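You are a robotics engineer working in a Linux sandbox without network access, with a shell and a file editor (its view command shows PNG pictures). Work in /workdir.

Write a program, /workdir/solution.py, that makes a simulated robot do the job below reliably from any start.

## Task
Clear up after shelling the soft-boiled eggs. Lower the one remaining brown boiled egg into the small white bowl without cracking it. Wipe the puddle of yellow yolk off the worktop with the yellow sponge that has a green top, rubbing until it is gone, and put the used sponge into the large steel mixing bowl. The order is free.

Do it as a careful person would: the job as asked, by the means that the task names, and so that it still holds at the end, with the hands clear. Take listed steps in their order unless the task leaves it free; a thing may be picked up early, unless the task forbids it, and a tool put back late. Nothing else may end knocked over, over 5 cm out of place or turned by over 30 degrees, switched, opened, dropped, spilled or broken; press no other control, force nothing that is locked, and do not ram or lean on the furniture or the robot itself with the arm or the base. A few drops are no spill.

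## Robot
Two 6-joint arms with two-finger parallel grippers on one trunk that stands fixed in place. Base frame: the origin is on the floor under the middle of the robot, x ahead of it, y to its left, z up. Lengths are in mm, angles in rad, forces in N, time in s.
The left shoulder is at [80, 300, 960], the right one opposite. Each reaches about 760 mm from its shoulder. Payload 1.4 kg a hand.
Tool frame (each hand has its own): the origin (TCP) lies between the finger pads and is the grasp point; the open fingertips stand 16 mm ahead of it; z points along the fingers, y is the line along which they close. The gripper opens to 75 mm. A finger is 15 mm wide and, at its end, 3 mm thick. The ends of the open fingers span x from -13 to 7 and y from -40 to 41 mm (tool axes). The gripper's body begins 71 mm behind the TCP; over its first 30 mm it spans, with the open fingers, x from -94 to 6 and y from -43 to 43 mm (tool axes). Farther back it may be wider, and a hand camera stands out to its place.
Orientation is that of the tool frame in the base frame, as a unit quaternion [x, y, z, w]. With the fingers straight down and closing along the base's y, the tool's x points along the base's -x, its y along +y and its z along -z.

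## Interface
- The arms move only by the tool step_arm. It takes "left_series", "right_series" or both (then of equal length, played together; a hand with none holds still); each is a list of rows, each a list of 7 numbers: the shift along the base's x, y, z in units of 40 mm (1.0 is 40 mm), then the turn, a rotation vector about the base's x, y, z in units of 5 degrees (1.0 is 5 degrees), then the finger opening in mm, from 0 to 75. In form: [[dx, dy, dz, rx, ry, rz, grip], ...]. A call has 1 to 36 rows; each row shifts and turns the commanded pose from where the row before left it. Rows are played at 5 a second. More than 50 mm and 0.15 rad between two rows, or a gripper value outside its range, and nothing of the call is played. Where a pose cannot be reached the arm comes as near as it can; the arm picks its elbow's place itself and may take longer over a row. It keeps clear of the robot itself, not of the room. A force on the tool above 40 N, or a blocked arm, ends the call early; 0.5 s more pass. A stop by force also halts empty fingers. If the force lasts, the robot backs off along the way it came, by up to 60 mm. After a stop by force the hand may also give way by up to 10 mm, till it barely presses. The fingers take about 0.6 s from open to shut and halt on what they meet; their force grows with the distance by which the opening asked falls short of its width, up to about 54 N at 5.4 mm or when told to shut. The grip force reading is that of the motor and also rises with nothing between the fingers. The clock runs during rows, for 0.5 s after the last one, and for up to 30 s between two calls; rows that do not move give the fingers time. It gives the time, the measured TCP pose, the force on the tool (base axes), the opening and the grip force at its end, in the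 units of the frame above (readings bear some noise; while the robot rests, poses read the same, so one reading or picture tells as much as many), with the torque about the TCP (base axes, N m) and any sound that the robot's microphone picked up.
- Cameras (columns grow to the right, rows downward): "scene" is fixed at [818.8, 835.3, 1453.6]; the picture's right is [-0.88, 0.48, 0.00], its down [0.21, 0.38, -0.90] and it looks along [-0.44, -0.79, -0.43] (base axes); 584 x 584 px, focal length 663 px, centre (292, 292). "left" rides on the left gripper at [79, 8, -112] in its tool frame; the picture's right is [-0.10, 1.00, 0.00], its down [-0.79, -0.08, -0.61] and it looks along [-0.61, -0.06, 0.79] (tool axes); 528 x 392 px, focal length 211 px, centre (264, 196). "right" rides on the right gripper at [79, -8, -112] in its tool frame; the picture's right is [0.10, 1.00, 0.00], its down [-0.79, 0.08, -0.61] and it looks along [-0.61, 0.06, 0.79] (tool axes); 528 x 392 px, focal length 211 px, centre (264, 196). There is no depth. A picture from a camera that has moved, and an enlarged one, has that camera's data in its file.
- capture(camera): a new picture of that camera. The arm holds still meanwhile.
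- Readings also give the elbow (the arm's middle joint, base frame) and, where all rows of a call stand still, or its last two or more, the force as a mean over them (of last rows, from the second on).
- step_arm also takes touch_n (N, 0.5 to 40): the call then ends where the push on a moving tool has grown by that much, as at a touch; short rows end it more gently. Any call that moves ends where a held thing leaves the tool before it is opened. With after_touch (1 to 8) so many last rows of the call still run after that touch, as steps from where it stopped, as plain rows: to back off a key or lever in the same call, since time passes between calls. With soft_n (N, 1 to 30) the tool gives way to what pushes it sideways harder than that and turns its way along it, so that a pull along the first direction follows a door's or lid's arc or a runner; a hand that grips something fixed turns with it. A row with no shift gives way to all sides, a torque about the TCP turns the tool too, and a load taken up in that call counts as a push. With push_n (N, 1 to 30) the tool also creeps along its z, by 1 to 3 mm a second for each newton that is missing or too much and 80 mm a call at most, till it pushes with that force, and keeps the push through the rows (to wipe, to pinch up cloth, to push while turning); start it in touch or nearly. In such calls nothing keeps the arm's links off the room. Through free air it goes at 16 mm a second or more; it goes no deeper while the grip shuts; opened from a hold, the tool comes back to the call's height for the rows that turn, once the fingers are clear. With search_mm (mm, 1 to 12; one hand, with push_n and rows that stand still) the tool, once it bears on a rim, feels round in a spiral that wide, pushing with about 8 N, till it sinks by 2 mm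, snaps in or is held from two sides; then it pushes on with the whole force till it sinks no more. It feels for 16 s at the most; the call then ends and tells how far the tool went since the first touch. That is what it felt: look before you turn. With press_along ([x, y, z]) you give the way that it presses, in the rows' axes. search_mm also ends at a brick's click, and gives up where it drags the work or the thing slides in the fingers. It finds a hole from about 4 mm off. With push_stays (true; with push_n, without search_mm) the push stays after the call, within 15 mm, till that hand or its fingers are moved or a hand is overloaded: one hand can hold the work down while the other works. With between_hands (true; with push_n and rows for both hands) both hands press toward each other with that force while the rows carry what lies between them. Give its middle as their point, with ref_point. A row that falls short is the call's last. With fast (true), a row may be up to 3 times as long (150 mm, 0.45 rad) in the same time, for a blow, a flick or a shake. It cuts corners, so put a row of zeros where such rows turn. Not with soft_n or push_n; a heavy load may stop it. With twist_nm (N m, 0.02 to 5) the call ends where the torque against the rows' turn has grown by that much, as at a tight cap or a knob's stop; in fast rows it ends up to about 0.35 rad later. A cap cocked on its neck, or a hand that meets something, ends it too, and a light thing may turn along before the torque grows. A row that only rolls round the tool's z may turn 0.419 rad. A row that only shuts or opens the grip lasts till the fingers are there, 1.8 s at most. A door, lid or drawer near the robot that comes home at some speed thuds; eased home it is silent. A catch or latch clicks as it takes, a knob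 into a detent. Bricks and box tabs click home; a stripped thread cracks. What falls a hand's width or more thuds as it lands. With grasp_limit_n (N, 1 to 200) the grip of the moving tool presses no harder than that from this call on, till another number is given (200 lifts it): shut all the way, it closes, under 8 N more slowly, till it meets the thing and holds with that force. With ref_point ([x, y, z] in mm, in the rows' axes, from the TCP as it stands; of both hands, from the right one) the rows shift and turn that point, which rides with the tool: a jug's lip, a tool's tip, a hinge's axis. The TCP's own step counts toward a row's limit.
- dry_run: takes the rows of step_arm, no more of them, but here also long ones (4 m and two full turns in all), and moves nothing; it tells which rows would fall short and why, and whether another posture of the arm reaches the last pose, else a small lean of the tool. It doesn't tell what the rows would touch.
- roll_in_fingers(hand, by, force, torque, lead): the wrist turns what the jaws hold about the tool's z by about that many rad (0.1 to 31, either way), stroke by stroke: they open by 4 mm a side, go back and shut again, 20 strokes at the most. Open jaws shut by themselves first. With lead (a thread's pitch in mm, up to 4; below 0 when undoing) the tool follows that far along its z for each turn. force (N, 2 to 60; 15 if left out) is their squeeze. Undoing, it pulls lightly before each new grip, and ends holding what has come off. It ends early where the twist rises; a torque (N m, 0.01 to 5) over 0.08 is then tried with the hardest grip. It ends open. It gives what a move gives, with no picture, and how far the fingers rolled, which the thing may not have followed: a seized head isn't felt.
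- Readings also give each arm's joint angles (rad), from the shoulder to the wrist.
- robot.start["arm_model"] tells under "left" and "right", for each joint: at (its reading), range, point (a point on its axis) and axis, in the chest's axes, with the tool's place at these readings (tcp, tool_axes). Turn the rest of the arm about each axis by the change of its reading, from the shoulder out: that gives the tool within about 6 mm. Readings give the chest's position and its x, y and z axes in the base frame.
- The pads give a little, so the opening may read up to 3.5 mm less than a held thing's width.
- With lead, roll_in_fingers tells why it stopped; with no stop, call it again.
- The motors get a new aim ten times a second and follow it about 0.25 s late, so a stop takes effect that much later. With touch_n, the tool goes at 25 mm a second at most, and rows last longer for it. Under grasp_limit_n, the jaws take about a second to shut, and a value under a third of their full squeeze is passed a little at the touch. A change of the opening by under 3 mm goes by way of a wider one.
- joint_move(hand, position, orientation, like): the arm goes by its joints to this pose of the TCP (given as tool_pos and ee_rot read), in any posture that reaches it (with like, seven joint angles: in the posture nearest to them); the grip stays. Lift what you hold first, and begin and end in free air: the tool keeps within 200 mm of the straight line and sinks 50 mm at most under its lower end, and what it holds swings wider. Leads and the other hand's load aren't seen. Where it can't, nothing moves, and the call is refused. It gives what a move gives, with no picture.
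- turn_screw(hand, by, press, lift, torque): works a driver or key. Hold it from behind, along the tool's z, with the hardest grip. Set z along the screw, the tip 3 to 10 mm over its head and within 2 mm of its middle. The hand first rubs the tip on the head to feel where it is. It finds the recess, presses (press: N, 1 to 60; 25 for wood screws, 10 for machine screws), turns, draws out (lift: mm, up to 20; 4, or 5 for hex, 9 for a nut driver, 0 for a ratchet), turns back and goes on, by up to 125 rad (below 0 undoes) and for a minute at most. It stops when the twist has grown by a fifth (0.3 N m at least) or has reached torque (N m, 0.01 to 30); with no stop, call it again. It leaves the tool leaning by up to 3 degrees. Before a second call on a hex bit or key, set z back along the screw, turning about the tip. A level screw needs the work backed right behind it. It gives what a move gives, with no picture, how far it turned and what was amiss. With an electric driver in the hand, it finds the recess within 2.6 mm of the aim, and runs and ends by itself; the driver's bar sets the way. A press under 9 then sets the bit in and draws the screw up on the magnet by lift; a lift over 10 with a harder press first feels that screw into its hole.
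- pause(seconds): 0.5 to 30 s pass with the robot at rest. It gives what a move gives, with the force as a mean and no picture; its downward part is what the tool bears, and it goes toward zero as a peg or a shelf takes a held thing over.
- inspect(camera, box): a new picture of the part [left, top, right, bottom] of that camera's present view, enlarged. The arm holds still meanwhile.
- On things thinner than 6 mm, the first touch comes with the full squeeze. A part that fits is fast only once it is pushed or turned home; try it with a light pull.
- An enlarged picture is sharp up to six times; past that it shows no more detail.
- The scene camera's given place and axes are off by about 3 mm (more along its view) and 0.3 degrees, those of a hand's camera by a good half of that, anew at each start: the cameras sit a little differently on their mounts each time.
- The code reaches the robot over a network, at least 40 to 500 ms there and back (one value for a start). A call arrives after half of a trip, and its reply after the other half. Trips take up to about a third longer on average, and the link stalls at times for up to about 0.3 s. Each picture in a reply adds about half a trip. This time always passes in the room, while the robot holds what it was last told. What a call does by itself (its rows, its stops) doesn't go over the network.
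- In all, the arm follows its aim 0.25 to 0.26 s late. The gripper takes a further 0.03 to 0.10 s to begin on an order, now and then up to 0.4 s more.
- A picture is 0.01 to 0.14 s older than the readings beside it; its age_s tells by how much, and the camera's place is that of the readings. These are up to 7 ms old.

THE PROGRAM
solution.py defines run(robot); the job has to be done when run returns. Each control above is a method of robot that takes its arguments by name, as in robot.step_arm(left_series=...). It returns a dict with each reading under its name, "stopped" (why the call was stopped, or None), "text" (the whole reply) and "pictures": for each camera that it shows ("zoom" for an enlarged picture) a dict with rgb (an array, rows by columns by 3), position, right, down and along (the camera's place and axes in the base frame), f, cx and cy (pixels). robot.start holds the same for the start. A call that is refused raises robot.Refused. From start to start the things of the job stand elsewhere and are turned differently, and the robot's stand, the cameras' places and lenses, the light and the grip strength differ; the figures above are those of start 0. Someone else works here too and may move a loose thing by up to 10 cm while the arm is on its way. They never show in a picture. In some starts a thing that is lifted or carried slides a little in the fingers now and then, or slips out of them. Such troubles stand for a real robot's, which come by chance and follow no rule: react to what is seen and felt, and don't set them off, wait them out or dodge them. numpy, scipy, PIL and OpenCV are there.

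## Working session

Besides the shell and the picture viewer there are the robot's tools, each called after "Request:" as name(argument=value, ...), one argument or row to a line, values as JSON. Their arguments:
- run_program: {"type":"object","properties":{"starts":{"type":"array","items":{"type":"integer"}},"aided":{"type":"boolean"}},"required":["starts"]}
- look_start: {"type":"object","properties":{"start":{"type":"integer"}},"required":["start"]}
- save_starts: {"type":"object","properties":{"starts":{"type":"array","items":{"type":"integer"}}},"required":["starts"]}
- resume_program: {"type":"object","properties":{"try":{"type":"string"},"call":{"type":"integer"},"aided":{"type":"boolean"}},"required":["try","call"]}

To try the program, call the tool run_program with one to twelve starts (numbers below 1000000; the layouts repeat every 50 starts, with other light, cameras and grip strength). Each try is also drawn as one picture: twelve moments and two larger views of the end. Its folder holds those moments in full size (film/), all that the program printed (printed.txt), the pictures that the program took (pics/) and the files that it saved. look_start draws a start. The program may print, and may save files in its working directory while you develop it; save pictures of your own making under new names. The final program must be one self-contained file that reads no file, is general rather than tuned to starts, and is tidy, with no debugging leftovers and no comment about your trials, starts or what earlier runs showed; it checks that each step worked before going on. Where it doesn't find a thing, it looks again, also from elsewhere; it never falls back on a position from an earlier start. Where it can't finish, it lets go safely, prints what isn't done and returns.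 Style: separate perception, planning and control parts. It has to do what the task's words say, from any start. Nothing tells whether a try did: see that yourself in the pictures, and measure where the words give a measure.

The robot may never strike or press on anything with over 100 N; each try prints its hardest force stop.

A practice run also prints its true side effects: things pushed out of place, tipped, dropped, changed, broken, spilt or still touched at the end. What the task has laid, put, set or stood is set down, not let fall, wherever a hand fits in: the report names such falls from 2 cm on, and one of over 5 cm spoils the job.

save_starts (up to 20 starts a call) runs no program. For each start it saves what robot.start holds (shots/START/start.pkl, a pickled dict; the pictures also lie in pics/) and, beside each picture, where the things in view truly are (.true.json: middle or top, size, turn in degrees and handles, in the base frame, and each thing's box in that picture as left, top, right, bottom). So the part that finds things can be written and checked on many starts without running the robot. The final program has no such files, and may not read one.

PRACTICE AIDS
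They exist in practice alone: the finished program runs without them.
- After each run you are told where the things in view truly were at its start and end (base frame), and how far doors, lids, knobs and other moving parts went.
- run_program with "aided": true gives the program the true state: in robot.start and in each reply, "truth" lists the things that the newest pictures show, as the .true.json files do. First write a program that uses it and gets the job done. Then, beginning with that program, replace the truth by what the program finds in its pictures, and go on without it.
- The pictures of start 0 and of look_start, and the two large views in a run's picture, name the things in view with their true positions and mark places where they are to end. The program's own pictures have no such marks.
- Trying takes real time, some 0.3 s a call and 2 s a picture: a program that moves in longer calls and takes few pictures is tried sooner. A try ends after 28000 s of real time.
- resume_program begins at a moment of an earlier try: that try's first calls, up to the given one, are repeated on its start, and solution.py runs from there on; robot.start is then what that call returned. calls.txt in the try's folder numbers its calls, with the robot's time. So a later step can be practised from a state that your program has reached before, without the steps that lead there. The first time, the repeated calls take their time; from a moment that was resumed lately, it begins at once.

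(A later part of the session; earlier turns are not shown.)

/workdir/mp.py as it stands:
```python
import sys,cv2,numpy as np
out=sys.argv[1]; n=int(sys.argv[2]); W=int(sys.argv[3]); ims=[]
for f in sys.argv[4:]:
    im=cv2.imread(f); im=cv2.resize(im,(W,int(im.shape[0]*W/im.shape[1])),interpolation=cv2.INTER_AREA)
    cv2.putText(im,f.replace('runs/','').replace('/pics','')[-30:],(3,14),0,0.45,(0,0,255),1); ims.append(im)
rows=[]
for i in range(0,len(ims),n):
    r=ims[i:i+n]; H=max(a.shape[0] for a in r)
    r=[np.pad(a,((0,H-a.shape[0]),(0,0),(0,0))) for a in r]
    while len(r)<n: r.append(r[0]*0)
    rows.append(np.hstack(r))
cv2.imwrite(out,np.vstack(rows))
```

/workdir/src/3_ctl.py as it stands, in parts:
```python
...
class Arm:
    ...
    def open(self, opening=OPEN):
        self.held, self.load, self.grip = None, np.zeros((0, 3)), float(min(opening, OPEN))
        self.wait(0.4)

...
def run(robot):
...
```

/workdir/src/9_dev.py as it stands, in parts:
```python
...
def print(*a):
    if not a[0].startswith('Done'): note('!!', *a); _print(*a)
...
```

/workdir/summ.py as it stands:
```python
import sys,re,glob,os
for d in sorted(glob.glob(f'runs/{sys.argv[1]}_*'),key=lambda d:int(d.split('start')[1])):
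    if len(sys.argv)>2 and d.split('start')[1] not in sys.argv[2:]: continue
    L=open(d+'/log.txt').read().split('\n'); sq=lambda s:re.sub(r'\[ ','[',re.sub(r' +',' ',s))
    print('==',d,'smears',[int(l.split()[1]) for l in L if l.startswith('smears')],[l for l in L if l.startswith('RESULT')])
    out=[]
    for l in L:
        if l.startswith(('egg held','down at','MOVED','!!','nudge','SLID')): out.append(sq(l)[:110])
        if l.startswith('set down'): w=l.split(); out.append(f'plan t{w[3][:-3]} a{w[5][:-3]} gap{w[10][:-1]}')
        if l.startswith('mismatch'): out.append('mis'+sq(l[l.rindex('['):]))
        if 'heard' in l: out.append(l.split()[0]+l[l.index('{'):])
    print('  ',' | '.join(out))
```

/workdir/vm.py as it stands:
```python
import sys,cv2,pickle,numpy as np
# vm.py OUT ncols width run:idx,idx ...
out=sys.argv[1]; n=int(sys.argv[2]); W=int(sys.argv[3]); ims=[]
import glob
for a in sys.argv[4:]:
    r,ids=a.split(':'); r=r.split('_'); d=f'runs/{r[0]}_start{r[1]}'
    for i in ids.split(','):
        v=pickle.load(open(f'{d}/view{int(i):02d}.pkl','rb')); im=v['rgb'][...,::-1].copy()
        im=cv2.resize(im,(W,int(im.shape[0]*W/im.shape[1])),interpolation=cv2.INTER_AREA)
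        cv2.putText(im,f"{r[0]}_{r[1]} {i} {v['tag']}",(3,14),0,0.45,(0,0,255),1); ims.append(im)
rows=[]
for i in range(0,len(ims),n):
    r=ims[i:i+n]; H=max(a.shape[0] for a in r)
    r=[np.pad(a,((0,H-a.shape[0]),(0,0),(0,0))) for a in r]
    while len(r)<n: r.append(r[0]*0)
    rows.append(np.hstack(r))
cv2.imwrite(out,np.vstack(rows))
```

```bash
cd /workdir; python3 summ.py 034; python3 mp.py m.png 4 400 $(for d in runs/034_*; do ls $d/pics/*zoom.png | tail -1; done)
```

```text
== runs/034_start24 smears [6218, 528, 19, 38, 21, 0] ['RESULT True True True']
   !! Setback: the fingers do not come to rest round the egg | egg held [0.8 4.4 9.9] | plan t26 a0 gap17.8 | down at [2.4 0.6 4. ] | nudge 11.11 (np.float64(52.0), np.float64(0.0)) 0.00 [-83.2 0. 0. ] 30.00 | mis[9.6 2.5 0. ] | plan t34 a-16 gap16.4 | down at [4.4 -0.1 -1.4]
== runs/034_start50 smears [2795, 1301, 0] ['RESULT True True True']
   MOVED steel mixing bowl [452.0, -288.0, 950.0] [472.0, -351.0, 950.0] | egg held [0.4 -0.6 8.9] | plan t24 a0 gap21.8 | down at [2.4 1.9 0.1] | mis[7.1 11.4 0. ] | plan t24 a-4 gap16.9 | down at [-0.4 0.4 -5. ]
== runs/034_start51 smears [2689, 37, 0] ['RESULT True True True']
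   egg held [-4.2 0.8 8.1] | plan t32 a4 gap14.3 | down at [5.3 0.9 2.5] | mis[-8.5 5.1 0. ] | plan t32 a-16 gap17.2 | down at [2.5 -0.3 -5. ]
== runs/034_start52 smears [6125, 35, 21, 0] ['RESULT True True True']
   egg held [-0.4 -0.1 9.7] | plan t48 a12 gap6.8 | down at [4.4 1. -2.6] | nudge 96.05 (np.float64(70.0), np.float64(-80.0)) 15.00 [-109.9 -40. 0. ] 0.00 | nudge 4.24 (np.float64(52.0), np.float64(0.0)) 30.00 [-0. 0. 0.] -45.00 | mis[1.4 -16.5 0. ] | plan t48 a12 gap11.1 | down at [-1.1 0.2 -15.5]
== runs/034_start53 smears [2558, 237, 14, 0] ['RESULT True True True']
   egg held [-3.5 1.4 9.4] | plan t20 a0 gap21.4 | down at [3.1 0.9 3.3] | mis[7.3 23. 0. ] | plan t24 a-8 gap18.4 | down at [2.8 -0.3 -5.1]
== runs/034_start54 smears [2857, 0] ['RESULT True True True']
   egg held [-1.7 1.9 8.3] | plan t28 a0 gap17.7 | down at [4.8 1. 0.3] | mis[4.4 2.6 0. ] | plan t24 a-4 gap15.8 | down at [1.5 -0.7 -2.6]
== runs/034_start55 smears [2839, 28, 0] ['RESULT True True True']
   egg held [-1.8 -0.8 7.9] | plan t28 a0 gap17.4 | down at [2.6 1.2 0.1] | mis[2.4 -10.2 0. ] | plan t28 a-8 gap16.9 | down at [-0.9 0.6 2.6]
== runs/034_start56 smears [4651, 953, 0] ['RESULT True True True']
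   egg held [1. 1.5 5.9] | plan t52 a-4 gap3.6 | down at [8.5 0.2 1.2] | MOVED cereal bowl [686.0, 297.0, 934.0] [682.0, 297.0, 934.0] | nudge 11.33 (np.float64(55.0), np.float64(80.0)) -15.00 [-129.2 -40. 0. ] 0.00 | mis[-2.8 15.6 0. ] | plan t38 a-16 gap13.1 | down at [1.1 -0.5 -1.8]
== runs/034_start57 smears [2736, 819, 0] ['RESULT True True True']
   egg held [-0.5 0.1 9.2] | plan t30 a0 gap17.2 | down at [3.2 1.1 0.3] | nudge 1.90 (np.float64(25.0), np.float64(0.0)) 30.00 [-0. 0. 0.] -60.00 | mis[-6.1 2.4 0. ] | plan t34 a-16 gap16.3 | down at [3.8 -1.4 -4. ]
== runs/034_start58 smears [4189, 159, 46, 0] ['RESULT True True True']
   egg held [-5.6 0.9 5. ] | plan t26 a0 gap16.4 | down at [1.4 0.1 -1.7] | mis[3.7 -4.6 0. ] | plan t38 a-16 gap9.3 | down at [3.8 -0.1 -7.6]
== runs/034_start63 smears [5782, 609, 0] ['RESULT True True True']
   egg held [-1.2 1.5 7.2] | plan t28 a0 gap17.1 | down at [7.4 2.1 1.9] | nudge 2.63 (np.float64(44.0), np.float64(0.0)) -15.00 [-33.4 0. 0. ] -15.00 | mis[0.2 0.2 0. ] | plan t26 a-8 gap16.6 | down at [1.6 -0.1 -6.1]
== runs/034_start124 smears [8355, 1998, 135, 52, 24, 0] ['RESULT True True True']
   egg held [-1.7 -0.6 10.5] | plan t24 a0 gap17.5 | down at [-0.5 0.5 -0.8] | nudge 10.63 (np.float64(52.0), np.float64(0.0)) -15.00 [-82.5 0. 0. ] 45.00 | mis[4.2 5.4 0. ] | plan t32 a-16 gap16.1 | down at [3.1 -0.3 -10.6]
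```

View /workdir/m.png

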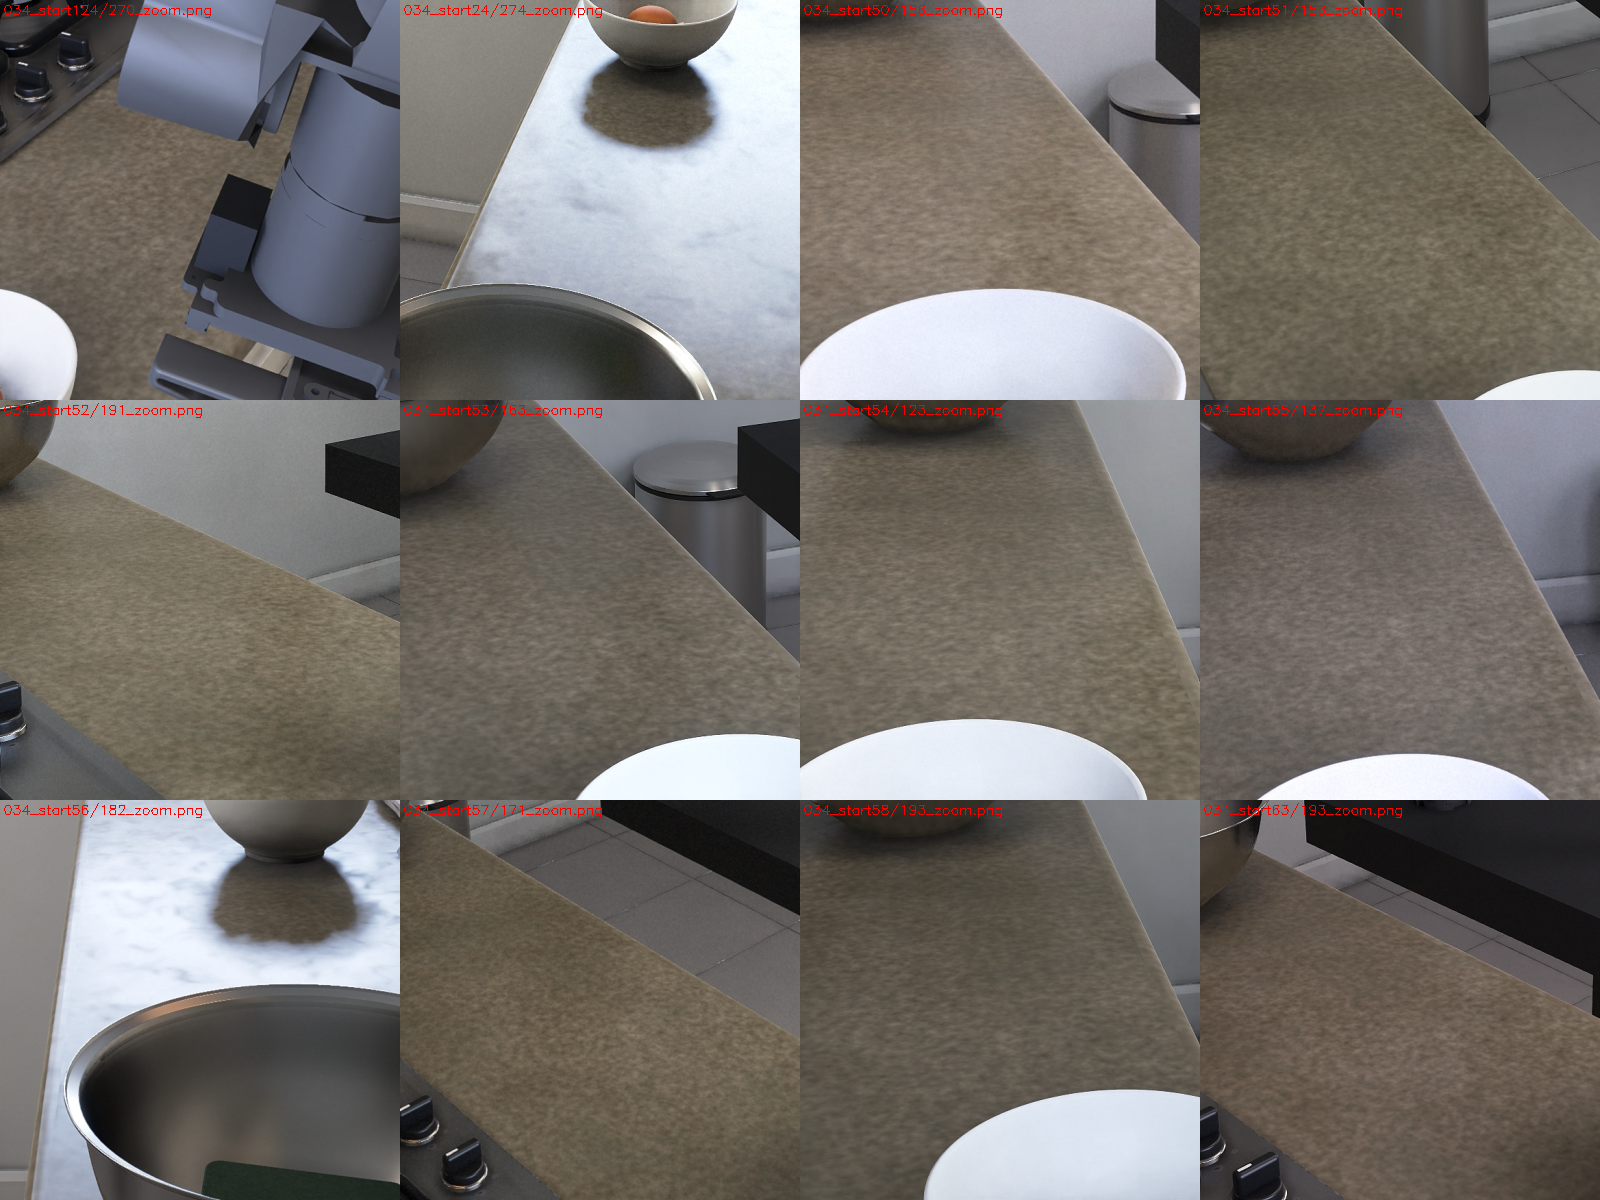

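```bash
cd /workdir && cat > lastyolk.py <<'EOF'
import sys,glob,re,subprocess
a=[]
for s in sys.argv[2:]:
    L=[l for l in open(f'runs/{sys.argv[1]}_start{s}/log.txt') if 'look_at_yolk' in l]
    a.append(f'{sys.argv[1]}_{s}:{L[1].split()[1]},{L[-1].split()[1]}')
subprocess.run(['python3','vm.py','m.png','4','400',*a])
EOF
python3 lastyolk.py 034 124 56
```

```text
(no output)
```

View /workdir/m.png

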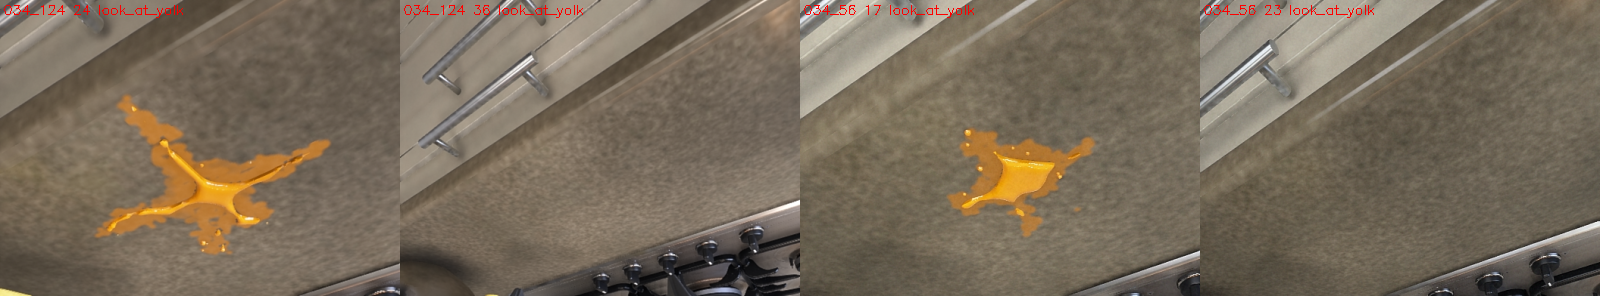

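Request:
run_program(
  starts=[159,160,161,162,164,165,166,167,168,169,170,171],
  aided=true,
)

```text
start 159: the program ran to its end; ended at 312 s after 133 calls; force stops 0; side effects: none; picture: runs/035_start159/film.png
truly, at the start (base frame, mm): boiled egg middle [560.0, 87.0, 920.0], turned -70.0 degrees; cereal bowl middle [533.0, 336.0, 934.0], turned 155.0 degrees; sponge middle [659.0, -180.0, 916.0]; steel mixing bowl middle [575.0, -443.0, 950.0], turned -126.0 degrees; back right burner knob middle [769.0, -217.0, 916.0], turned to 0.0 degrees (shut 0.0, open 150.0); front right burner knob middle [769.0, -151.0, 916.0], turned to 0.0 degrees (shut 0.0, open 150.0); top wide unit pan drawer middle [786.0, -185.0, 775.0], slid to 0.0 (shut 0.0, open 660.0); middle burner knob middle [769.0, -85.0, 916.0], turned to 0.0 degrees (shut 0.0, open 150.0)
truly, at the end (base frame, mm): boiled egg middle [535.0, 347.0, 928.0], turned -96.0 degrees; cereal bowl middle [533.0, 336.0, 934.0], turned 155.0 degrees; sponge middle [570.0, -442.0, 924.0]; steel mixing bowl middle [575.0, -443.0, 950.0], turned -126.0 degrees
truly, parts that move: back right burner knob turns from 0 (shut) to 150 (open) degrees: 0 at the start, 0 to 0 on the way, 0 at the end; front right burner knob turns from 0 (shut) to 150 (open) degrees: 0 at the start, 0 to 0 on the way, 0 at the end; top wide unit pan drawer slides from 0 (shut) to 660 (open) mm: 0 at the start, 0 to 0 on the way, 0 at the end; middle burner knob turns from 0 (shut) to 150 (open) degrees: 0 at the start, 0 to 0 on the way, 0 at the end; back left burner knob turns from 0 (shut) to 150 (open) degrees: 0 at the start, 0 to 0 on the way, 0 at the end; front left burner knob turns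 from 0 (shut) to 150 (open) degrees: 0 at the start, 0 to 0 on the way, 0 at the end; second narrow unit drawer slides from 0 (shut) to 660 (open) mm: 0 at the start, 0 to 0 on the way, 0 at the end
RESULT True True True

start 160: the program ran to its end; ended at 358 s after 153 calls; force stops 0; side effects: none; picture: runs/035_start160/film.png
truly, at the start (base frame, mm): boiled egg middle [560.0, 187.0, 920.0], turned -70.0 degrees; cereal bowl middle [530.0, 389.0, 934.0], turned 84.0 degrees; sponge middle [635.0, -62.0, 916.0]; steel mixing bowl middle [597.0, -368.0, 950.0], turned -85.0 degrees; back right burner knob middle [769.0, -117.0, 916.0], turned to 0.0 degrees (shut 0.0, open 150.0); front right burner knob middle [769.0, -51.0, 916.0], turned to 0.0 degrees (shut 0.0, open 150.0)
truly, at the end (base frame, mm): boiled egg middle [540.0, 395.0, 928.0], turned -11.0 degrees; cereal bowl middle [530.0, 389.0, 934.0], turned 84.0 degrees; sponge middle [593.0, -371.0, 925.0]; steel mixing bowl middle [597.0, -368.0, 950.0], turned -84.0 degrees
truly, parts that move: back right burner knob turns from 0 (shut) to 150 (open) degrees: 0 at the start, 0 to 0 on the way, 0 at the end; front right burner knob turns from 0 (shut) to 150 (open) degrees: 0 at the start, 0 to 0 on the way, 0 at the end; back left burner knob turns from 0 (shut) to 150 (open) degrees: 0 at the start, 0 to 0 on the way, 0 at the end; front left burner knob turns from 0 (shut) to 150 (open) degrees: 0 at the start, 0 to 0 on the way, 0 at the end; middle burner knob turns from 0 (shut) to 150 (open) degrees: 0 at the start, 0 to 0 on the way, 0 at the end; top narrow unit drawer slides from 0 (shut) to 660 (open) mm: 0 at the start, 0 to 0 on the way, 0 at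 the end; top wide unit pan drawer slides from 0 (shut) to 660 (open) mm: 0 at the start, 0 to 0 on the way, 0 at the end; second narrow unit drawer slides from 0 (shut) to 660 (open) mm: 0 at the start, 0 to 0 on the way, 0 at the end
RESULT True True True

start 161: the program ran to its end; ended at 237 s after 104 calls; force stops 0; side effects: none; picture: runs/035_start161/film.png
truly, at the start (base frame, mm): boiled egg middle [560.0, 87.0, 920.0], turned -70.0 degrees; cereal bowl middle [540.0, 269.0, 934.0], turned -101.0 degrees; sponge middle [659.0, -182.0, 916.0]; steel mixing bowl middle [598.0, -468.0, 950.0], turned -18.0 degrees; back right burner knob middle [769.0, -217.0, 916.0], turned to 0.0 degrees (shut 0.0, open 150.0); front right burner knob middle [769.0, -151.0, 916.0], turned to 0.0 degrees (shut 0.0, open 150.0); top wide unit pan drawer middle [786.0, -185.0, 775.0], slid to 0.0 (shut 0.0, open 660.0); middle burner knob middle [769.0, -85.0, 916.0], turned to 0.0 degrees (shut 0.0, open 150.0)
truly, at the end (base frame, mm): boiled egg middle [551.0, 273.0, 928.0], turned -29.0 degrees; cereal bowl middle [540.0, 269.0, 934.0], turned -101.0 degrees; sponge middle [598.0, -469.0, 925.0]; steel mixing bowl middle [598.0, -468.0, 950.0], turned -18.0 degrees
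truly, parts that move: back right burner knob turns from 0 (shut) to 150 (open) degrees: 0 at the start, 0 to 0 on the way, 0 at the end; front right burner knob turns from 0 (shut) to 150 (open) degrees: 0 at the start, 0 to 0 on the way, 0 at the end; top wide unit pan drawer slides from 0 (shut) to 660 (open) mm: 0 at the start, 0 to 0 on the way, 0 at the end; middle burner knob turns from 0 (shut) to 150 (open) degrees: 0 at the start, 0 to 0 on the way, 0 at the end; back left burner knob turns from 0 (shut) to 150 (open) degrees: 0 at the start, 0 to 0 on the way, 0 at the end; front left burner knob turns from 0 (shut) to 150 (open) degrees: 0 at the start, 0 to 0 on the way, 0 at the end; second narrow unit drawer slides from 0 (shut) to 660 (open) mm: 0 at the start, 0 to 0 on the way, 0 at the end
RESULT True True True

start 162: the program ran to its end; ended at 265 s after 116 calls; force stops 0; side effects: none; picture: runs/035_start162/film.png
truly, at the start (base frame, mm): boiled egg middle [560.0, 87.0, 920.0], turned -70.0 degrees; cereal bowl middle [527.0, 278.0, 934.0], turned -41.0 degrees; sponge middle [545.0, -203.0, 916.0]; steel mixing bowl middle [564.0, -422.0, 950.0], turned 107.0 degrees; back right burner knob middle [769.0, -217.0, 916.0], turned to 0.0 degrees (shut 0.0, open 150.0); front right burner knob middle [769.0, -151.0, 916.0], turned to 0.0 degrees (shut 0.0, open 150.0); top wide unit pan drawer middle [786.0, -185.0, 775.0], slid to 0.0 (shut 0.0, open 660.0); middle burner knob middle [769.0, -85.0, 916.0], turned to 0.0 degrees (shut 0.0, open 150.0)
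truly, at the end (base frame, mm): boiled egg middle [535.0, 278.0, 928.0], turned -25.0 degrees; cereal bowl middle [527.0, 278.0, 934.0], turned -41.0 degrees; sponge middle [556.0, -424.0, 926.0]; steel mixing bowl middle [564.0, -422.0, 950.0], turned 107.0 degrees
truly, parts that move: back right burner knob turns from 0 (shut) to 150 (open) degrees: 0 at the start, 0 to 0 on the way, 0 at the end; front right burner knob turns from 0 (shut) to 150 (open) degrees: 0 at the start, 0 to 0 on the way, 0 at the end; top wide unit pan drawer slides from 0 (shut) to 660 (open) mm: 0 at the start, 0 to 0 on the way, 0 at the end; middle burner knob turns from 0 (shut) to 150 (open) degrees: 0 at the start, 0 to 0 on the way, 0 at the end; back left burner knob turns from 0 (shut) to 150 (open) degrees: 0 at the start, 0 to 0 on the way, 0 at the end; front left burner knob turns from 0 (shut) to 150 (open) degrees: 0 at the start, 0 to 0 on the way, 0 at the end; top narrow unit drawer slides from 0 (shut) to 660 (open) mm: 0 at the start, 0 to 0 on the way, 0 at the end; second narrow unit drawer slides from 0 (shut) to 660 (open) mm: 0 at the start, 0 to 0 on the way, 0 at the end
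RESULT True True True

start 164: the program ran to its end; ended at 233 s after 112 calls; force stops 0; side effects: none; picture: runs/035_start164/film.png
truly, at the start (base frame, mm): boiled egg middle [560.0, 287.0, 920.0], turned -70.0 degrees; cereal bowl middle [519.0, 472.0, 934.0], turned -85.0 degrees; sponge middle [611.0, -38.0, 916.0]; steel mixing bowl middle [555.0, -267.0, 950.0], turned 100.0 degrees; back left burner knob middle [769.0, 247.0, 916.0], turned to 0.0 degrees (shut 0.0, open 150.0); front left burner knob middle [769.0, 181.0, 916.0], turned to 0.0 degrees (shut 0.0, open 150.0); middle burner knob middle [769.0, 115.0, 916.0], turned to 0.0 degrees (shut 0.0, open 150.0); front right burner knob middle [769.0, 49.0, 916.0], turned to 0.0 degrees (shut 0.0, open 150.0)
truly, at the end (base frame, mm): boiled egg middle [521.0, 477.0, 928.0], turned -2.0 degrees; cereal bowl middle [519.0, 472.0, 934.0], turned -85.0 degrees; sponge middle [552.0, -268.0, 924.0]; steel mixing bowl middle [555.0, -267.0, 950.0], turned 100.0 degrees
truly, parts that move: back left burner knob turns from 0 (shut) to 150 (open) degrees: 0 at the start, 0 to 0 on the way, 0 at the end; front left burner knob turns from 0 (shut) to 150 (open) degrees: 0 at the start, 0 to 0 on the way, 0 at the end; middle burner knob turns from 0 (shut) to 150 (open) degrees: 0 at the start, 0 to 0 on the way, 0 at the end; front right burner knob turns from 0 (shut) to 150 (open) degrees: 0 at the start, 0 to 0 on the way, 0 at the end; back right burner knob turns from 0 (shut) to 150 (open) degrees: 0 at the start, 0 to 0 on the way, 0 at the end; top narrow unit drawer slides from 0 (shut) to 660 (open) mm: 0 at the start, 0 to 0 on the way, 0 at the end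; top wide unit pan drawer slides from 0 (shut) to 660 (open) mm: 0 at the start, 0 to 0 on the way, 0 at the end; second narrow unit drawer slides from 0 (shut) to 660 (open) mm: 0 at the start, 0 to 0 on the way, 0 at the end
RESULT True True True

start 165: the program ran to its end; ended at 218 s after 98 calls; force stops 0; side effects: none; picture: runs/035_start165/film.png
truly, at the start (base frame, mm): boiled egg middle [460.0, 137.0, 920.0], turned -70.0 degrees; cereal bowl middle [477.0, 296.0, 934.0], turned -65.0 degrees; sponge middle [389.0, -155.0, 916.0]; steel mixing bowl middle [518.0, -365.0, 950.0], turned -95.0 degrees; back right burner knob middle [669.0, -167.0, 916.0], turned to 0.0 degrees (shut 0.0, open 150.0); back left burner knob middle [669.0, 97.0, 916.0], turned to 0.0 degrees (shut 0.0, open 150.0); front right burner knob middle [669.0, -101.0, 916.0], turned to 0.0 degrees (shut 0.0, open 150.0); top wide unit pan drawer middle [686.0, -135.0, 775.0], slid to 0.0 (shut 0.0, open 660.0); front left burner knob middle [669.0, 31.0, 916.0], turned to 0.0 degrees (shut 0.0, open 150.0); top narrow unit drawer middle [690.0, 425.0, 778.0], slid to 0.0 (shut 0.0, open 660.0); middle burner knob middle [669.0, -35.0, 916.0], turned to 0.0 degrees (shut 0.0, open 150.0)
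truly, at the end (base frame, mm): boiled egg middle [486.0, 285.0, 928.0], turned 72.0 degrees; cereal bowl middle [477.0, 296.0, 934.0], turned -66.0 degrees; sponge middle [515.0, -366.0, 924.0]; steel mixing bowl middle [518.0, -365.0, 950.0], turned -95.0 degrees
truly, parts that move: back right burner knob turns from 0 (shut) to 150 (open) degrees: 0 at the start, 0 to 0 on the way, 0 at the end; back left burner knob turns from 0 (shut) to 150 (open) degrees: 0 at the start, 0 to 0 on the way, 0 at the end; front right burner knob turns from 0 (shut) to 150 (open) degrees: 0 at the start, 0 to 0 on the way, 0 at the end; top wide unit pan drawer slides from 0 (shut) to 660 (open) mm: 0 at the start, 0 to 0 on the way, 0 at the end; front left burner knob turns from 0 (shut) to 150 (open) degrees: 0 at the start, 0 to 0 on the way, 0 at the end; top narrow unit drawer slides from 0 (shut) to 660 (open) mm: 0 at the start, 0 to 0 on the way, 0 at the end; middle burner knob turns from 0 (shut) to 150 (open) degrees: 0 at the start, 0 to 0 on the way, 0 at the end; second narrow unit drawer slides from 0 (shut) to 660 (open) mm: 0 at the start, 0 to 0 on the way, 0 at the end
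RESULT True True True

start 166: the program ran to its end; ended at 213 s after 104 calls; force stops 0; side effects: none; picture: runs/035_start166/film.png
truly, at the start (base frame, mm): boiled egg middle [610.0, 137.0, 920.0], turned -70.0 degrees; cereal bowl middle [660.0, 403.0, 934.0], turned -28.0 degrees; sponge middle [582.0, -127.0, 916.0]; steel mixing bowl middle [614.0, -401.0, 950.0], turned 107.0 degrees; back right burner knob middle [819.0, -167.0, 916.0], turned to 0.0 degrees (shut 0.0, open 150.0)
truly, at the end (base frame, mm): boiled egg middle [666.0, 406.0, 928.0], turned -11.0 degrees; cereal bowl middle [660.0, 404.0, 934.0], turned -28.0 degrees; sponge middle [607.0, -401.0, 925.0]; steel mixing bowl middle [614.0, -401.0, 950.0], turned 107.0 degrees
truly, parts that move: back right burner knob turns from 0 (shut) to 150 (open) degrees: 0 at the start, 0 to 0 on the way, 0 at the end; back left burner knob turns from 0 (shut) to 150 (open) degrees: 0 at the start, 0 to 0 on the way, 0 at the end; front left burner knob turns from 0 (shut) to 150 (open) degrees: 0 at the start, 0 to 0 on the way, 0 at the end; middle burner knob turns from 0 (shut) to 150 (open) degrees: 0 at the start, 0 to 0 on the way, 0 at the end; front right burner knob turns from 0 (shut) to 150 (open) degrees: 0 at the start, 0 to 0 on the way, 0 at the end; top wide unit pan drawer slides from 0 (shut) to 660 (open) mm: 0 at the start, 0 to 0 on the way, 0 at the end; second narrow unit drawer slides from 0 (shut) to 660 (open) mm: 0 at the start, 0 to 0 on the way, 0 at the end
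RESULT True True True

start 167: the program ran to its end; ended at 348 s after 141 calls; force stops 0; side effects: none; picture: runs/035_start167/film.png
truly, at the start (base frame, mm): boiled egg middle [560.0, 187.0, 920.0], turned -70.0 degrees; cereal bowl middle [596.0, 424.0, 934.0], turned 154.0 degrees; sponge middle [588.0, -93.0, 916.0]; steel mixing bowl middle [602.0, -381.0, 950.0], turned 3.0 degrees; back left burner knob middle [769.0, 147.0, 916.0], turned to 0.0 degrees (shut 0.0, open 150.0); back right burner knob middle [769.0, -117.0, 916.0], turned to 0.0 degrees (shut 0.0, open 150.0); front left burner knob middle [769.0, 81.0, 916.0], turned to 0.0 degrees (shut 0.0, open 150.0); top narrow unit drawer middle [790.0, 475.0, 778.0], slid to 0.0 (shut 0.0, open 660.0); front right burner knob middle [769.0, -51.0, 916.0], turned to 0.0 degrees (shut 0.0, open 150.0)
truly, at the end (base frame, mm): boiled egg middle [601.0, 426.0, 928.0], turned -1.0 degrees; cereal bowl middle [596.0, 424.0, 934.0], turned 153.0 degrees; sponge middle [597.0, -384.0, 925.0]; steel mixing bowl middle [602.0, -381.0, 950.0], turned 3.0 degrees
truly, parts that move: back left burner knob turns from 0 (shut) to 150 (open) degrees: 0 at the start, 0 to 0 on the way, 0 at the end; back right burner knob turns from 0 (shut) to 150 (open) degrees: 0 at the start, 0 to 0 on the way, 0 at the end; front left burner knob turns from 0 (shut) to 150 (open) degrees: 0 at the start, 0 to 0 on the way, 0 at the end; top narrow unit drawer slides from 0 (shut) to 660 (open) mm: 0 at the start, 0 to 0 on the way, 0 at the end; front right burner knob turns from 0 (shut) to 150 (open) degrees: 0 at the start, 0 to 0 on the way, 0 at the end; middle burner knob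 turns from 0 (shut) to 150 (open) degrees: 0 at the start, 0 to 0 on the way, 0 at the end; top wide unit pan drawer slides from 0 (shut) to 660 (open) mm: 0 at the start, 0 to 0 on the way, 0 at the end
RESULT True True True

start 168: the program ran to its end; ended at 222 s after 110 calls; force stops 0; side effects: none; picture: runs/035_start168/film.png
truly, at the start (base frame, mm): boiled egg middle [460.0, 237.0, 920.0], turned -70.0 degrees; cereal bowl middle [469.0, 478.0, 934.0], turned -87.0 degrees; sponge middle [397.0, -61.0, 916.0]; steel mixing bowl middle [448.0, -257.0, 950.0], turned -90.0 degrees; back left burner knob middle [669.0, 197.0, 916.0], turned to 0.0 degrees (shut 0.0, open 150.0); front left burner knob middle [669.0, 131.0, 916.0], turned to 0.0 degrees (shut 0.0, open 150.0); middle burner knob middle [669.0, 65.0, 916.0], turned to 0.0 degrees (shut 0.0, open 150.0)
truly, at the end (base frame, mm): boiled egg middle [481.0, 484.0, 928.0], turned 21.0 degrees; cereal bowl middle [469.0, 478.0, 934.0], turned -87.0 degrees; sponge middle [446.0, -261.0, 925.0]; steel mixing bowl middle [448.0, -257.0, 950.0], turned -90.0 degrees
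truly, parts that move: back left burner knob turns from 0 (shut) to 150 (open) degrees: 0 at the start, 0 to 0 on the way, 0 at the end; front left burner knob turns from 0 (shut) to 150 (open) degrees: 0 at the start, 0 to 0 on the way, 0 at the end; middle burner knob turns from 0 (shut) to 150 (open) degrees: 0 at the start, 0 to 0 on the way, 0 at the end; front right burner knob turns from 0 (shut) to 150 (open) degrees: 0 at the start, 0 to 0 on the way, 0 at the end; back right burner knob turns from 0 (shut) to 150 (open) degrees: 0 at the start, 0 to 0 on the way, 0 at the end; top narrow unit drawer slides from 0 (shut) to 660 (open) mm: 0 at the start, 0 to 0 on the way, 0 at the end; top wide unit pan drawer slides from 0 (shut) to 660 (open) mm: 0 at the start, 0 to 0 on the way, 0 at the end
RESULT True True True

start 169: the program ran to its end; ended at 244 s after 108 calls; force stops 0; side effects: none; picture: runs/035_start169/film.png
truly, at the start (base frame, mm): boiled egg middle [610.0, 137.0, 920.0], turned -70.0 degrees; cereal bowl middle [665.0, 408.0, 934.0], turned -144.0 degrees; sponge middle [618.0, -135.0, 916.0]; steel mixing bowl middle [605.0, -409.0, 950.0], turned 89.0 degrees; back right burner knob middle [819.0, -167.0, 916.0], turned to 0.0 degrees (shut 0.0, open 150.0)
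truly, at the end (base frame, mm): boiled egg middle [674.0, 414.0, 928.0], turned -1.0 degrees; cereal bowl middle [665.0, 409.0, 934.0], turned -144.0 degrees; sponge middle [598.0, -408.0, 926.0]; steel mixing bowl middle [605.0, -409.0, 950.0], turned 89.0 degrees
truly, parts that move: back right burner knob turns from 0 (shut) to 150 (open) degrees: 0 at the start, 0 to 0 on the way, 0 at the end; back left burner knob turns from 0 (shut) to 150 (open) degrees: 0 at the start, 0 to 0 on the way, 0 at the end; front left burner knob turns from 0 (shut) to 150 (open) degrees: 0 at the start, 0 to 0 on the way, 0 at the end; middle burner knob turns from 0 (shut) to 150 (open) degrees: 0 at the start, 0 to 0 on the way, 0 at the end; front right burner knob turns from 0 (shut) to 150 (open) degrees: 0 at the start, 0 to 0 on the way, 0 at the end; top narrow unit drawer slides from 0 (shut) to 660 (open) mm: 0 at the start, 0 to 0 on the way, 0 at the end; top wide unit pan drawer slides from 0 (shut) to 660 (open) mm: 0 at the start, 0 to 0 on the way, 0 at the end; second narrow unit drawer slides from 0 (shut) to 660 (open) mm: 0 at the start, 0 to 0 on the way, 0 at the end
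RESULT True True True

start 170: the program ran to its end; ended at 214 s after 102 calls; force stops 0; side effects: none; picture: runs/035_start170/film.png
truly, at the start (base frame, mm): boiled egg middle [560.0, 87.0, 920.0], turned -70.0 degrees; cereal bowl middle [529.0, 324.0, 934.0], turned -131.0 degrees; sponge middle [620.0, -183.0, 916.0]; steel mixing bowl middle [561.0, -391.0, 950.0], turned -169.0 degrees
truly, at the end (base frame, mm): cereal bowl middle [529.0, 324.0, 934.0], turned -131.0 degrees; sponge middle [554.0, -390.0, 926.0]; steel mixing bowl middle [561.0, -391.0, 950.0], turned -169.0 degrees
truly, parts that move: back left burner knob turns from 0 (shut) to 150 (open) degrees: 0 at the start, 0 to 0 on the way, 0 at the end; front left burner knob turns from 0 (shut) to 150 (open) degrees: 0 at the start, 0 to 0 on the way, 0 at the end; middle burner knob turns from 0 (shut) to 150 (open) degrees: 0 at the start, 0 to 0 on the way, 0 at the end; front right burner knob turns from 0 (shut) to 150 (open) degrees: 0 at the start, 0 to 0 on the way, 0 at the end; top narrow unit drawer slides from 0 (shut) to 660 (open) mm: 0 at the start, 0 to 0 on the way, 0 at the end; back right burner knob turns from 0 (shut) to 150 (open) degrees: 0 at the start, 0 to 0 on the way, 0 at the end; top wide unit pan drawer slides from 0 (shut) to 660 (open) mm: 0 at the start, 0 to 0 on the way, 0 at the end; second narrow unit drawer slides from 0 (shut) to 660 (open) mm: 0 at the start, 0 to 0 on the way, 0 at the end
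RESULT True True True

start 171: the program ran to its end; ended at 296 s after 112 calls; force stops 0; side effects: none; picture: runs/035_start171/film.png
truly, at the start (base frame, mm): boiled egg middle [410.0, 187.0, 920.0], turned -70.0 degrees; cereal bowl middle [491.0, 384.0, 934.0], turned 176.0 degrees; sponge middle [522.0, -55.0, 916.0]; steel mixing bowl middle [409.0, -369.0, 950.0], turned -125.0 degrees; back left burner knob middle [619.0, 147.0, 916.0], turned to 0.0 degrees (shut 0.0, open 150.0); front left burner knob middle [619.0, 81.0, 916.0], turned to 0.0 degrees (shut 0.0, open 150.0); middle burner knob middle [619.0, 15.0, 916.0], turned to 0.0 degrees (shut 0.0, open 150.0)
truly, at the end (base frame, mm): boiled egg middle [499.0, 387.0, 928.0], turned 4.0 degrees; cereal bowl middle [491.0, 384.0, 934.0], turned 176.0 degrees; sponge middle [406.0, -370.0, 924.0]; steel mixing bowl middle [409.0, -369.0, 950.0], turned -125.0 degrees; back left burner knob middle [619.0, 147.0, 916.0], turned to 0.0 degrees (shut 0.0, open 150.0); back right burner knob middle [619.0, -117.0, 916.0], turned to 0.0 degrees (shut 0.0, open 150.0)
truly, parts that move: back left burner knob turns from 0 (shut) to 150 (open) degrees: 0 at the start, 0 to 0 on the way, 0 at the end; front left burner knob turns from 0 (shut) to 150 (open) degrees: 0 at the start, 0 to 0 on the way, 0 at the end; middle burner knob turns from 0 (shut) to 150 (open) degrees: 0 at the start, 0 to 0 on the way, 0 at the end; back right burner knob turns from 0 (shut) to 150 (open) degrees: 0 at the start, 0 to 0 on the way, 0 at the end; front right burner knob turns from 0 (shut) to 150 (open) degrees: 0 at the start, 0 to 0 on the way, 0 at the end; top narrow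 unit drawer slides from 0 (shut) to 660 (open) mm: 0 at the start, 0 to 0 on the way, 0 at the end; top wide unit pan drawer slides from 0 (shut) to 660 (open) mm: 0 at the start, 0 to 0 on the way, 0 at the end; kitchen timer dial turns from 0 (shut) to 355 (open) degrees: 0 at the start, 0 to 0 on the way, 0 at the end
RESULT True True True
```

```bash
cd /workdir; python3 summ.py 035; python3 mp.py m.png 4 360 $(for d in runs/035_*; do ls $d/pics/*zoom.png | tail -1; done); grep -n -B4 'share in white' runs/035_start170/log.txt
```

```text
== runs/035_start159 smears [2442, 787, 0] ['RESULT True True True']
   egg held [-6.9 -3. 7. ] | plan t22 a0 gap17.9 | down at [1. 0.9 3.4] | nudge 3.32 (np.float64(44.0), np.float64(0.0)) -15.00 [-28.1 0. 0. ] 45.00 | mis[-9.1 5.2 0. ] | plan t34 a-12 gap15.7 | down at [3.2 -0.9 -9.8]
== runs/035_start160 smears [3566, 520, 51, 0] ['RESULT True True True']
   egg held [-1.5 1.7 7.6] | plan t28 a0 gap17.2 | down at [6.7 1.8 1.4] | nudge 3.51 (np.float64(52.0), np.float64(0.0)) 30.00 [-0. 0. 0.] -60.00 | mis[-15.9 -9.3 0. ] | plan t34 a-16 gap14.6 | down at [1.5 -1.3 -5.1]
== runs/035_start161 smears [2581, 0] ['RESULT True True True']
   egg held [0.9 2.9 8.5] | plan t30 a0 gap17.4 | down at [4.3 0. 1.6] | nudge 3.28 (np.float64(44.0), np.float64(0.0)) -15.00 [-27.8 0. 0. ] 45.00 | mis[-1.7 7.6 0. ] | plan t36 a-12 gap15.7 | down at [2.8 -1.5 -10.7]
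== runs/035_start162 smears [4112, 223, 0] ['RESULT True True True']
   egg held [1.6 0.6 9.5] | plan t30 a0 gap18.3 | down at [6.2 0.3 -2.6] | mis[8.9 -2.7 0. ] | plan t32 a-16 gap16.2 | down at [3. 0.2 -4.1]
== runs/035_start164 smears [2746, 0] ['RESULT True True True']
   egg held [-4.2 1.3 3.4] | plan t22 a0 gap19.5 | down at [0.1 0.4 -1.3] | nudge 6.38 (np.float64(52.0), np.float64(0.0)) -45.00 [-0. 40. 0.] 60.00 | mis[0.6 -12.4 0. ] | plan t38 a-4 gap15.6 | down at [2.5 -0. -11. ]
== runs/035_start165 smears [2691, 0] ['RESULT True True True']
   egg held [-0.2 1.1 7.3] | plan t26 a0 gap19.7 | down at [6.2 0.7 0.9] | mis[-4. -3.2 0. ] | plan t24 a-4 gap17.7 | down at [-0.1 -1.2 -7. ]
== runs/035_start166 smears [2838, 0] ['RESULT True True True']
   egg held [-6.8 -1.8 9.3] | plan t42 a12 gap7.4 | down at [4.6 1.7 -3.4] | mis[7.2 -3.5 0. ] | plan t38 a-16 gap12.7 | down at [5.3 -0.4 -6.8]
== runs/035_start167 smears [2627, 42, 24, 0] ['RESULT True True True']
   egg held [-4.4 -0.8 9.4] | plan t32 a0 gap12.8 | down at [3.4 1. 1.3] | mis[-13.1 6.9 0. ] | plan t36 a-16 gap17.4 | down at [2.1 -0.6 -4.6]
== runs/035_start168 smears [2898, 0] ['RESULT True True True']
   egg held [-2.2 0.2 7.3] | plan t28 a0 gap17.2 | down at [4.4 3. 0.4] | nudge 1.72 (np.float64(25.0), np.float64(0.0)) 0.00 [-0. 40. 0.] -15.00 | mis[2.6 -10.4 0. ] | plan t24 a-8 gap17.7 | down at [1.6 0.1 -2.6]
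== runs/035_start169 smears [3101, 0] ['RESULT True True True']
   egg held [-6.3 -0.1 6.4] | plan t42 a12 gap9.1 | down at [2.8 0.7 -5.5] | mis[7.9 -27.7 0. ] | plan t38 a-16 gap13.9 | down at [4.5 -2.6 -7.5]
== runs/035_start170 smears [4373, 0] ['RESULT True True True']
   egg held [-6.6 -0.7 3.3] | plan t18 a4 gap22.2 | down at [-1.2 0.2 -0.2] | mis[3.8 11.6 0. ] | plan t32 a-16 gap15.7 | down at [3.3 -0.8 -5.5]
== runs/035_start171 smears [2676, 770, 0] ['RESULT True True True']
   egg held [-4.4 -0.4 7. ] | plan t20 a0 gap20.8 | down at [5.2 1.3 2.4] | mis[-0.3 6.8 0. ] | plan t20 a-8 gap18.2 | down at [3.1 -0.6 -2.9]
62-61 l travel<sight_bowl 13 [ 499.7  323.2 1039.4] h3 t37 lag [0 1 4] F7 w53.5 0.0 | [524 312 928] y70  tool [ 48 -13 103] 
63-  view 7 sight_bowl offsets [ 1.5 -0.5  0.9  0.4]
64-white bowl 0.54 0.19
65-  see white bowl hand [529.5 325.4 900. ] err [0.5 1.4]
66:share in white bowl 0.12
```

View /workdir/m.png

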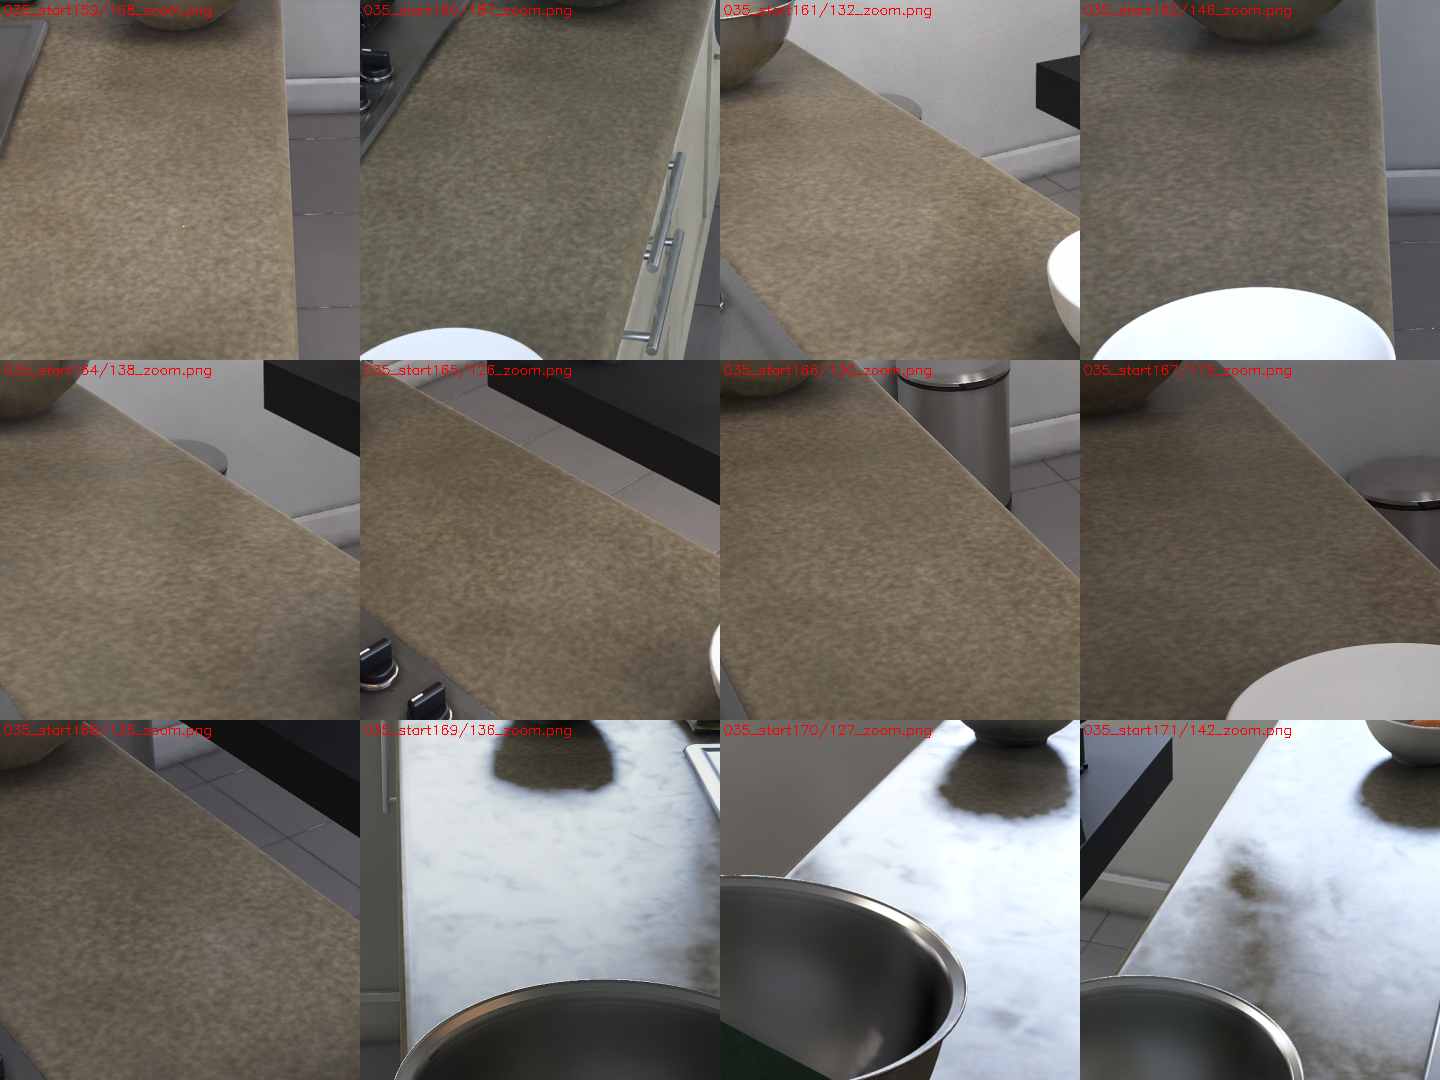

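View /workdir/runs/035_start170/film.png

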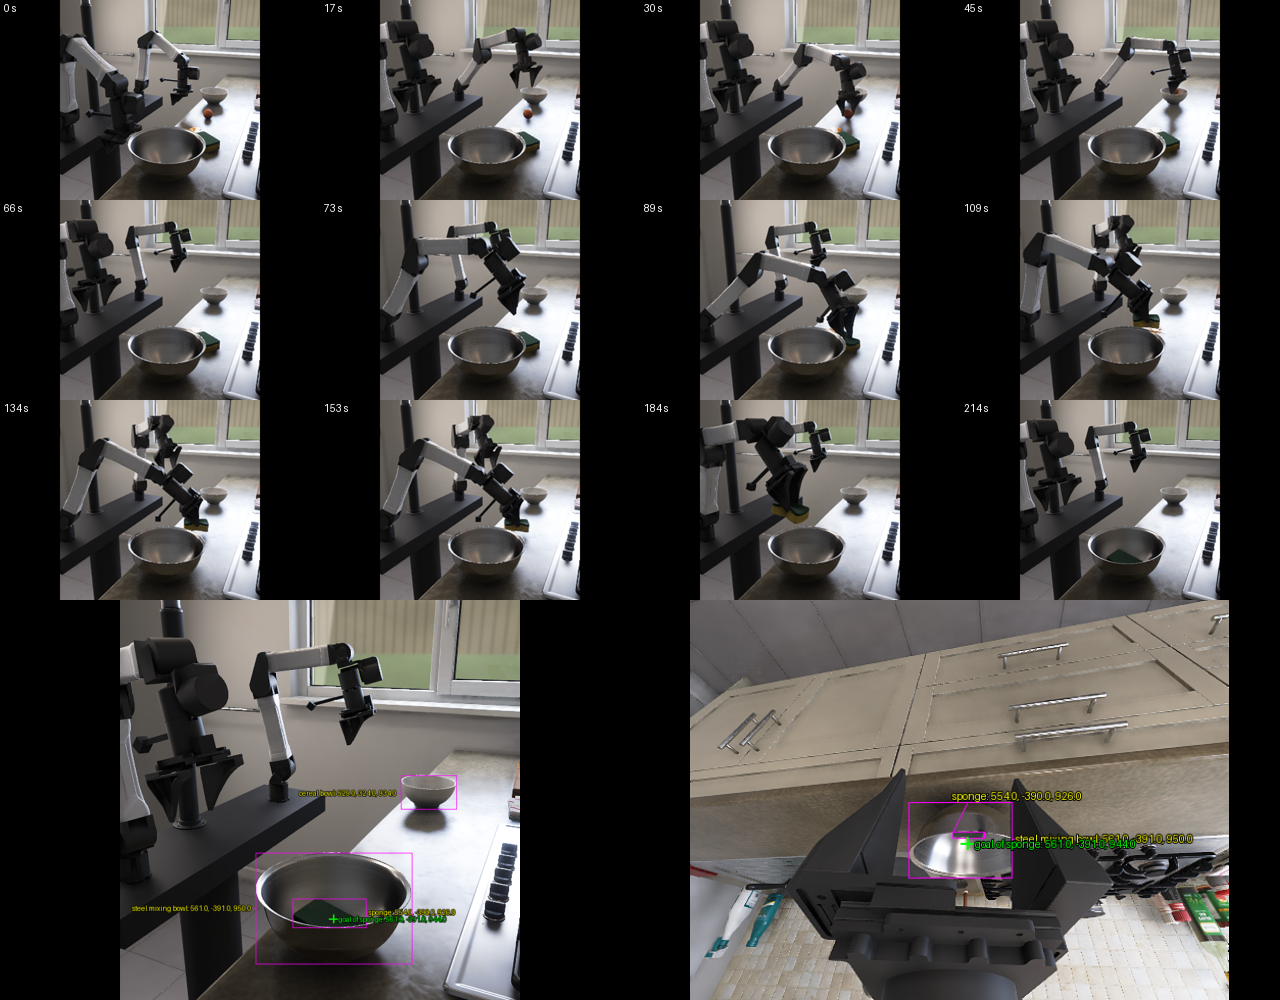

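```bash
cd /workdir && for s in 159 160 171; do grep look_at_yolk runs/035_start$s/log.txt | tail -1 | awk -v s=$s '{printf "035_%s:%s ", s,$2}'; done > /tmp/a; python3 vm.py m.png 3 640 $(cat /tmp/a); cat /tmp/a; python3 -c "
import pickle;v=pickle.load(open('runs/035_start159/view20.pkl','rb'));print(v['rgb'].shape,v['f'],v['tag'])"; grep -E '^(yolk|mismatch|smears)' runs/035_start159/log.txt runs/035_start160/log.txt
```

```text
035_159:23 035_160:24 035_171:19 (392, 528, 3) 210.9 look_at_yolk
runs/035_start159/log.txt:yolk [554.2 -75.  900. ] None
runs/035_start159/log.txt:yolk [554.2 -75.  900. ] [554.4 -71.3 900. ]
runs/035_start159/log.txt:mismatch [545.2 -66.1 900. ] [-9.1  5.2  0. ]
runs/035_start159/log.txt:smears 2442 seen 1.00
runs/035_start159/log.txt:smears 787 seen 1.00
runs/035_start159/log.txt:smears 0 seen 1.00
runs/035_start160/log.txt:yolk [555.4  43.  900. ] [557.9  51.3 900. ]
runs/035_start160/log.txt:mismatch [542.  42. 900.] [-15.9  -9.3   0. ]
runs/035_start160/log.txt:smears 3566 seen 1.00
runs/035_start160/log.txt:smears 520 seen 1.00
runs/035_start160/log.txt:smears 51 seen 1.00
runs/035_start160/log.txt:smears 0 seen 1.00
```

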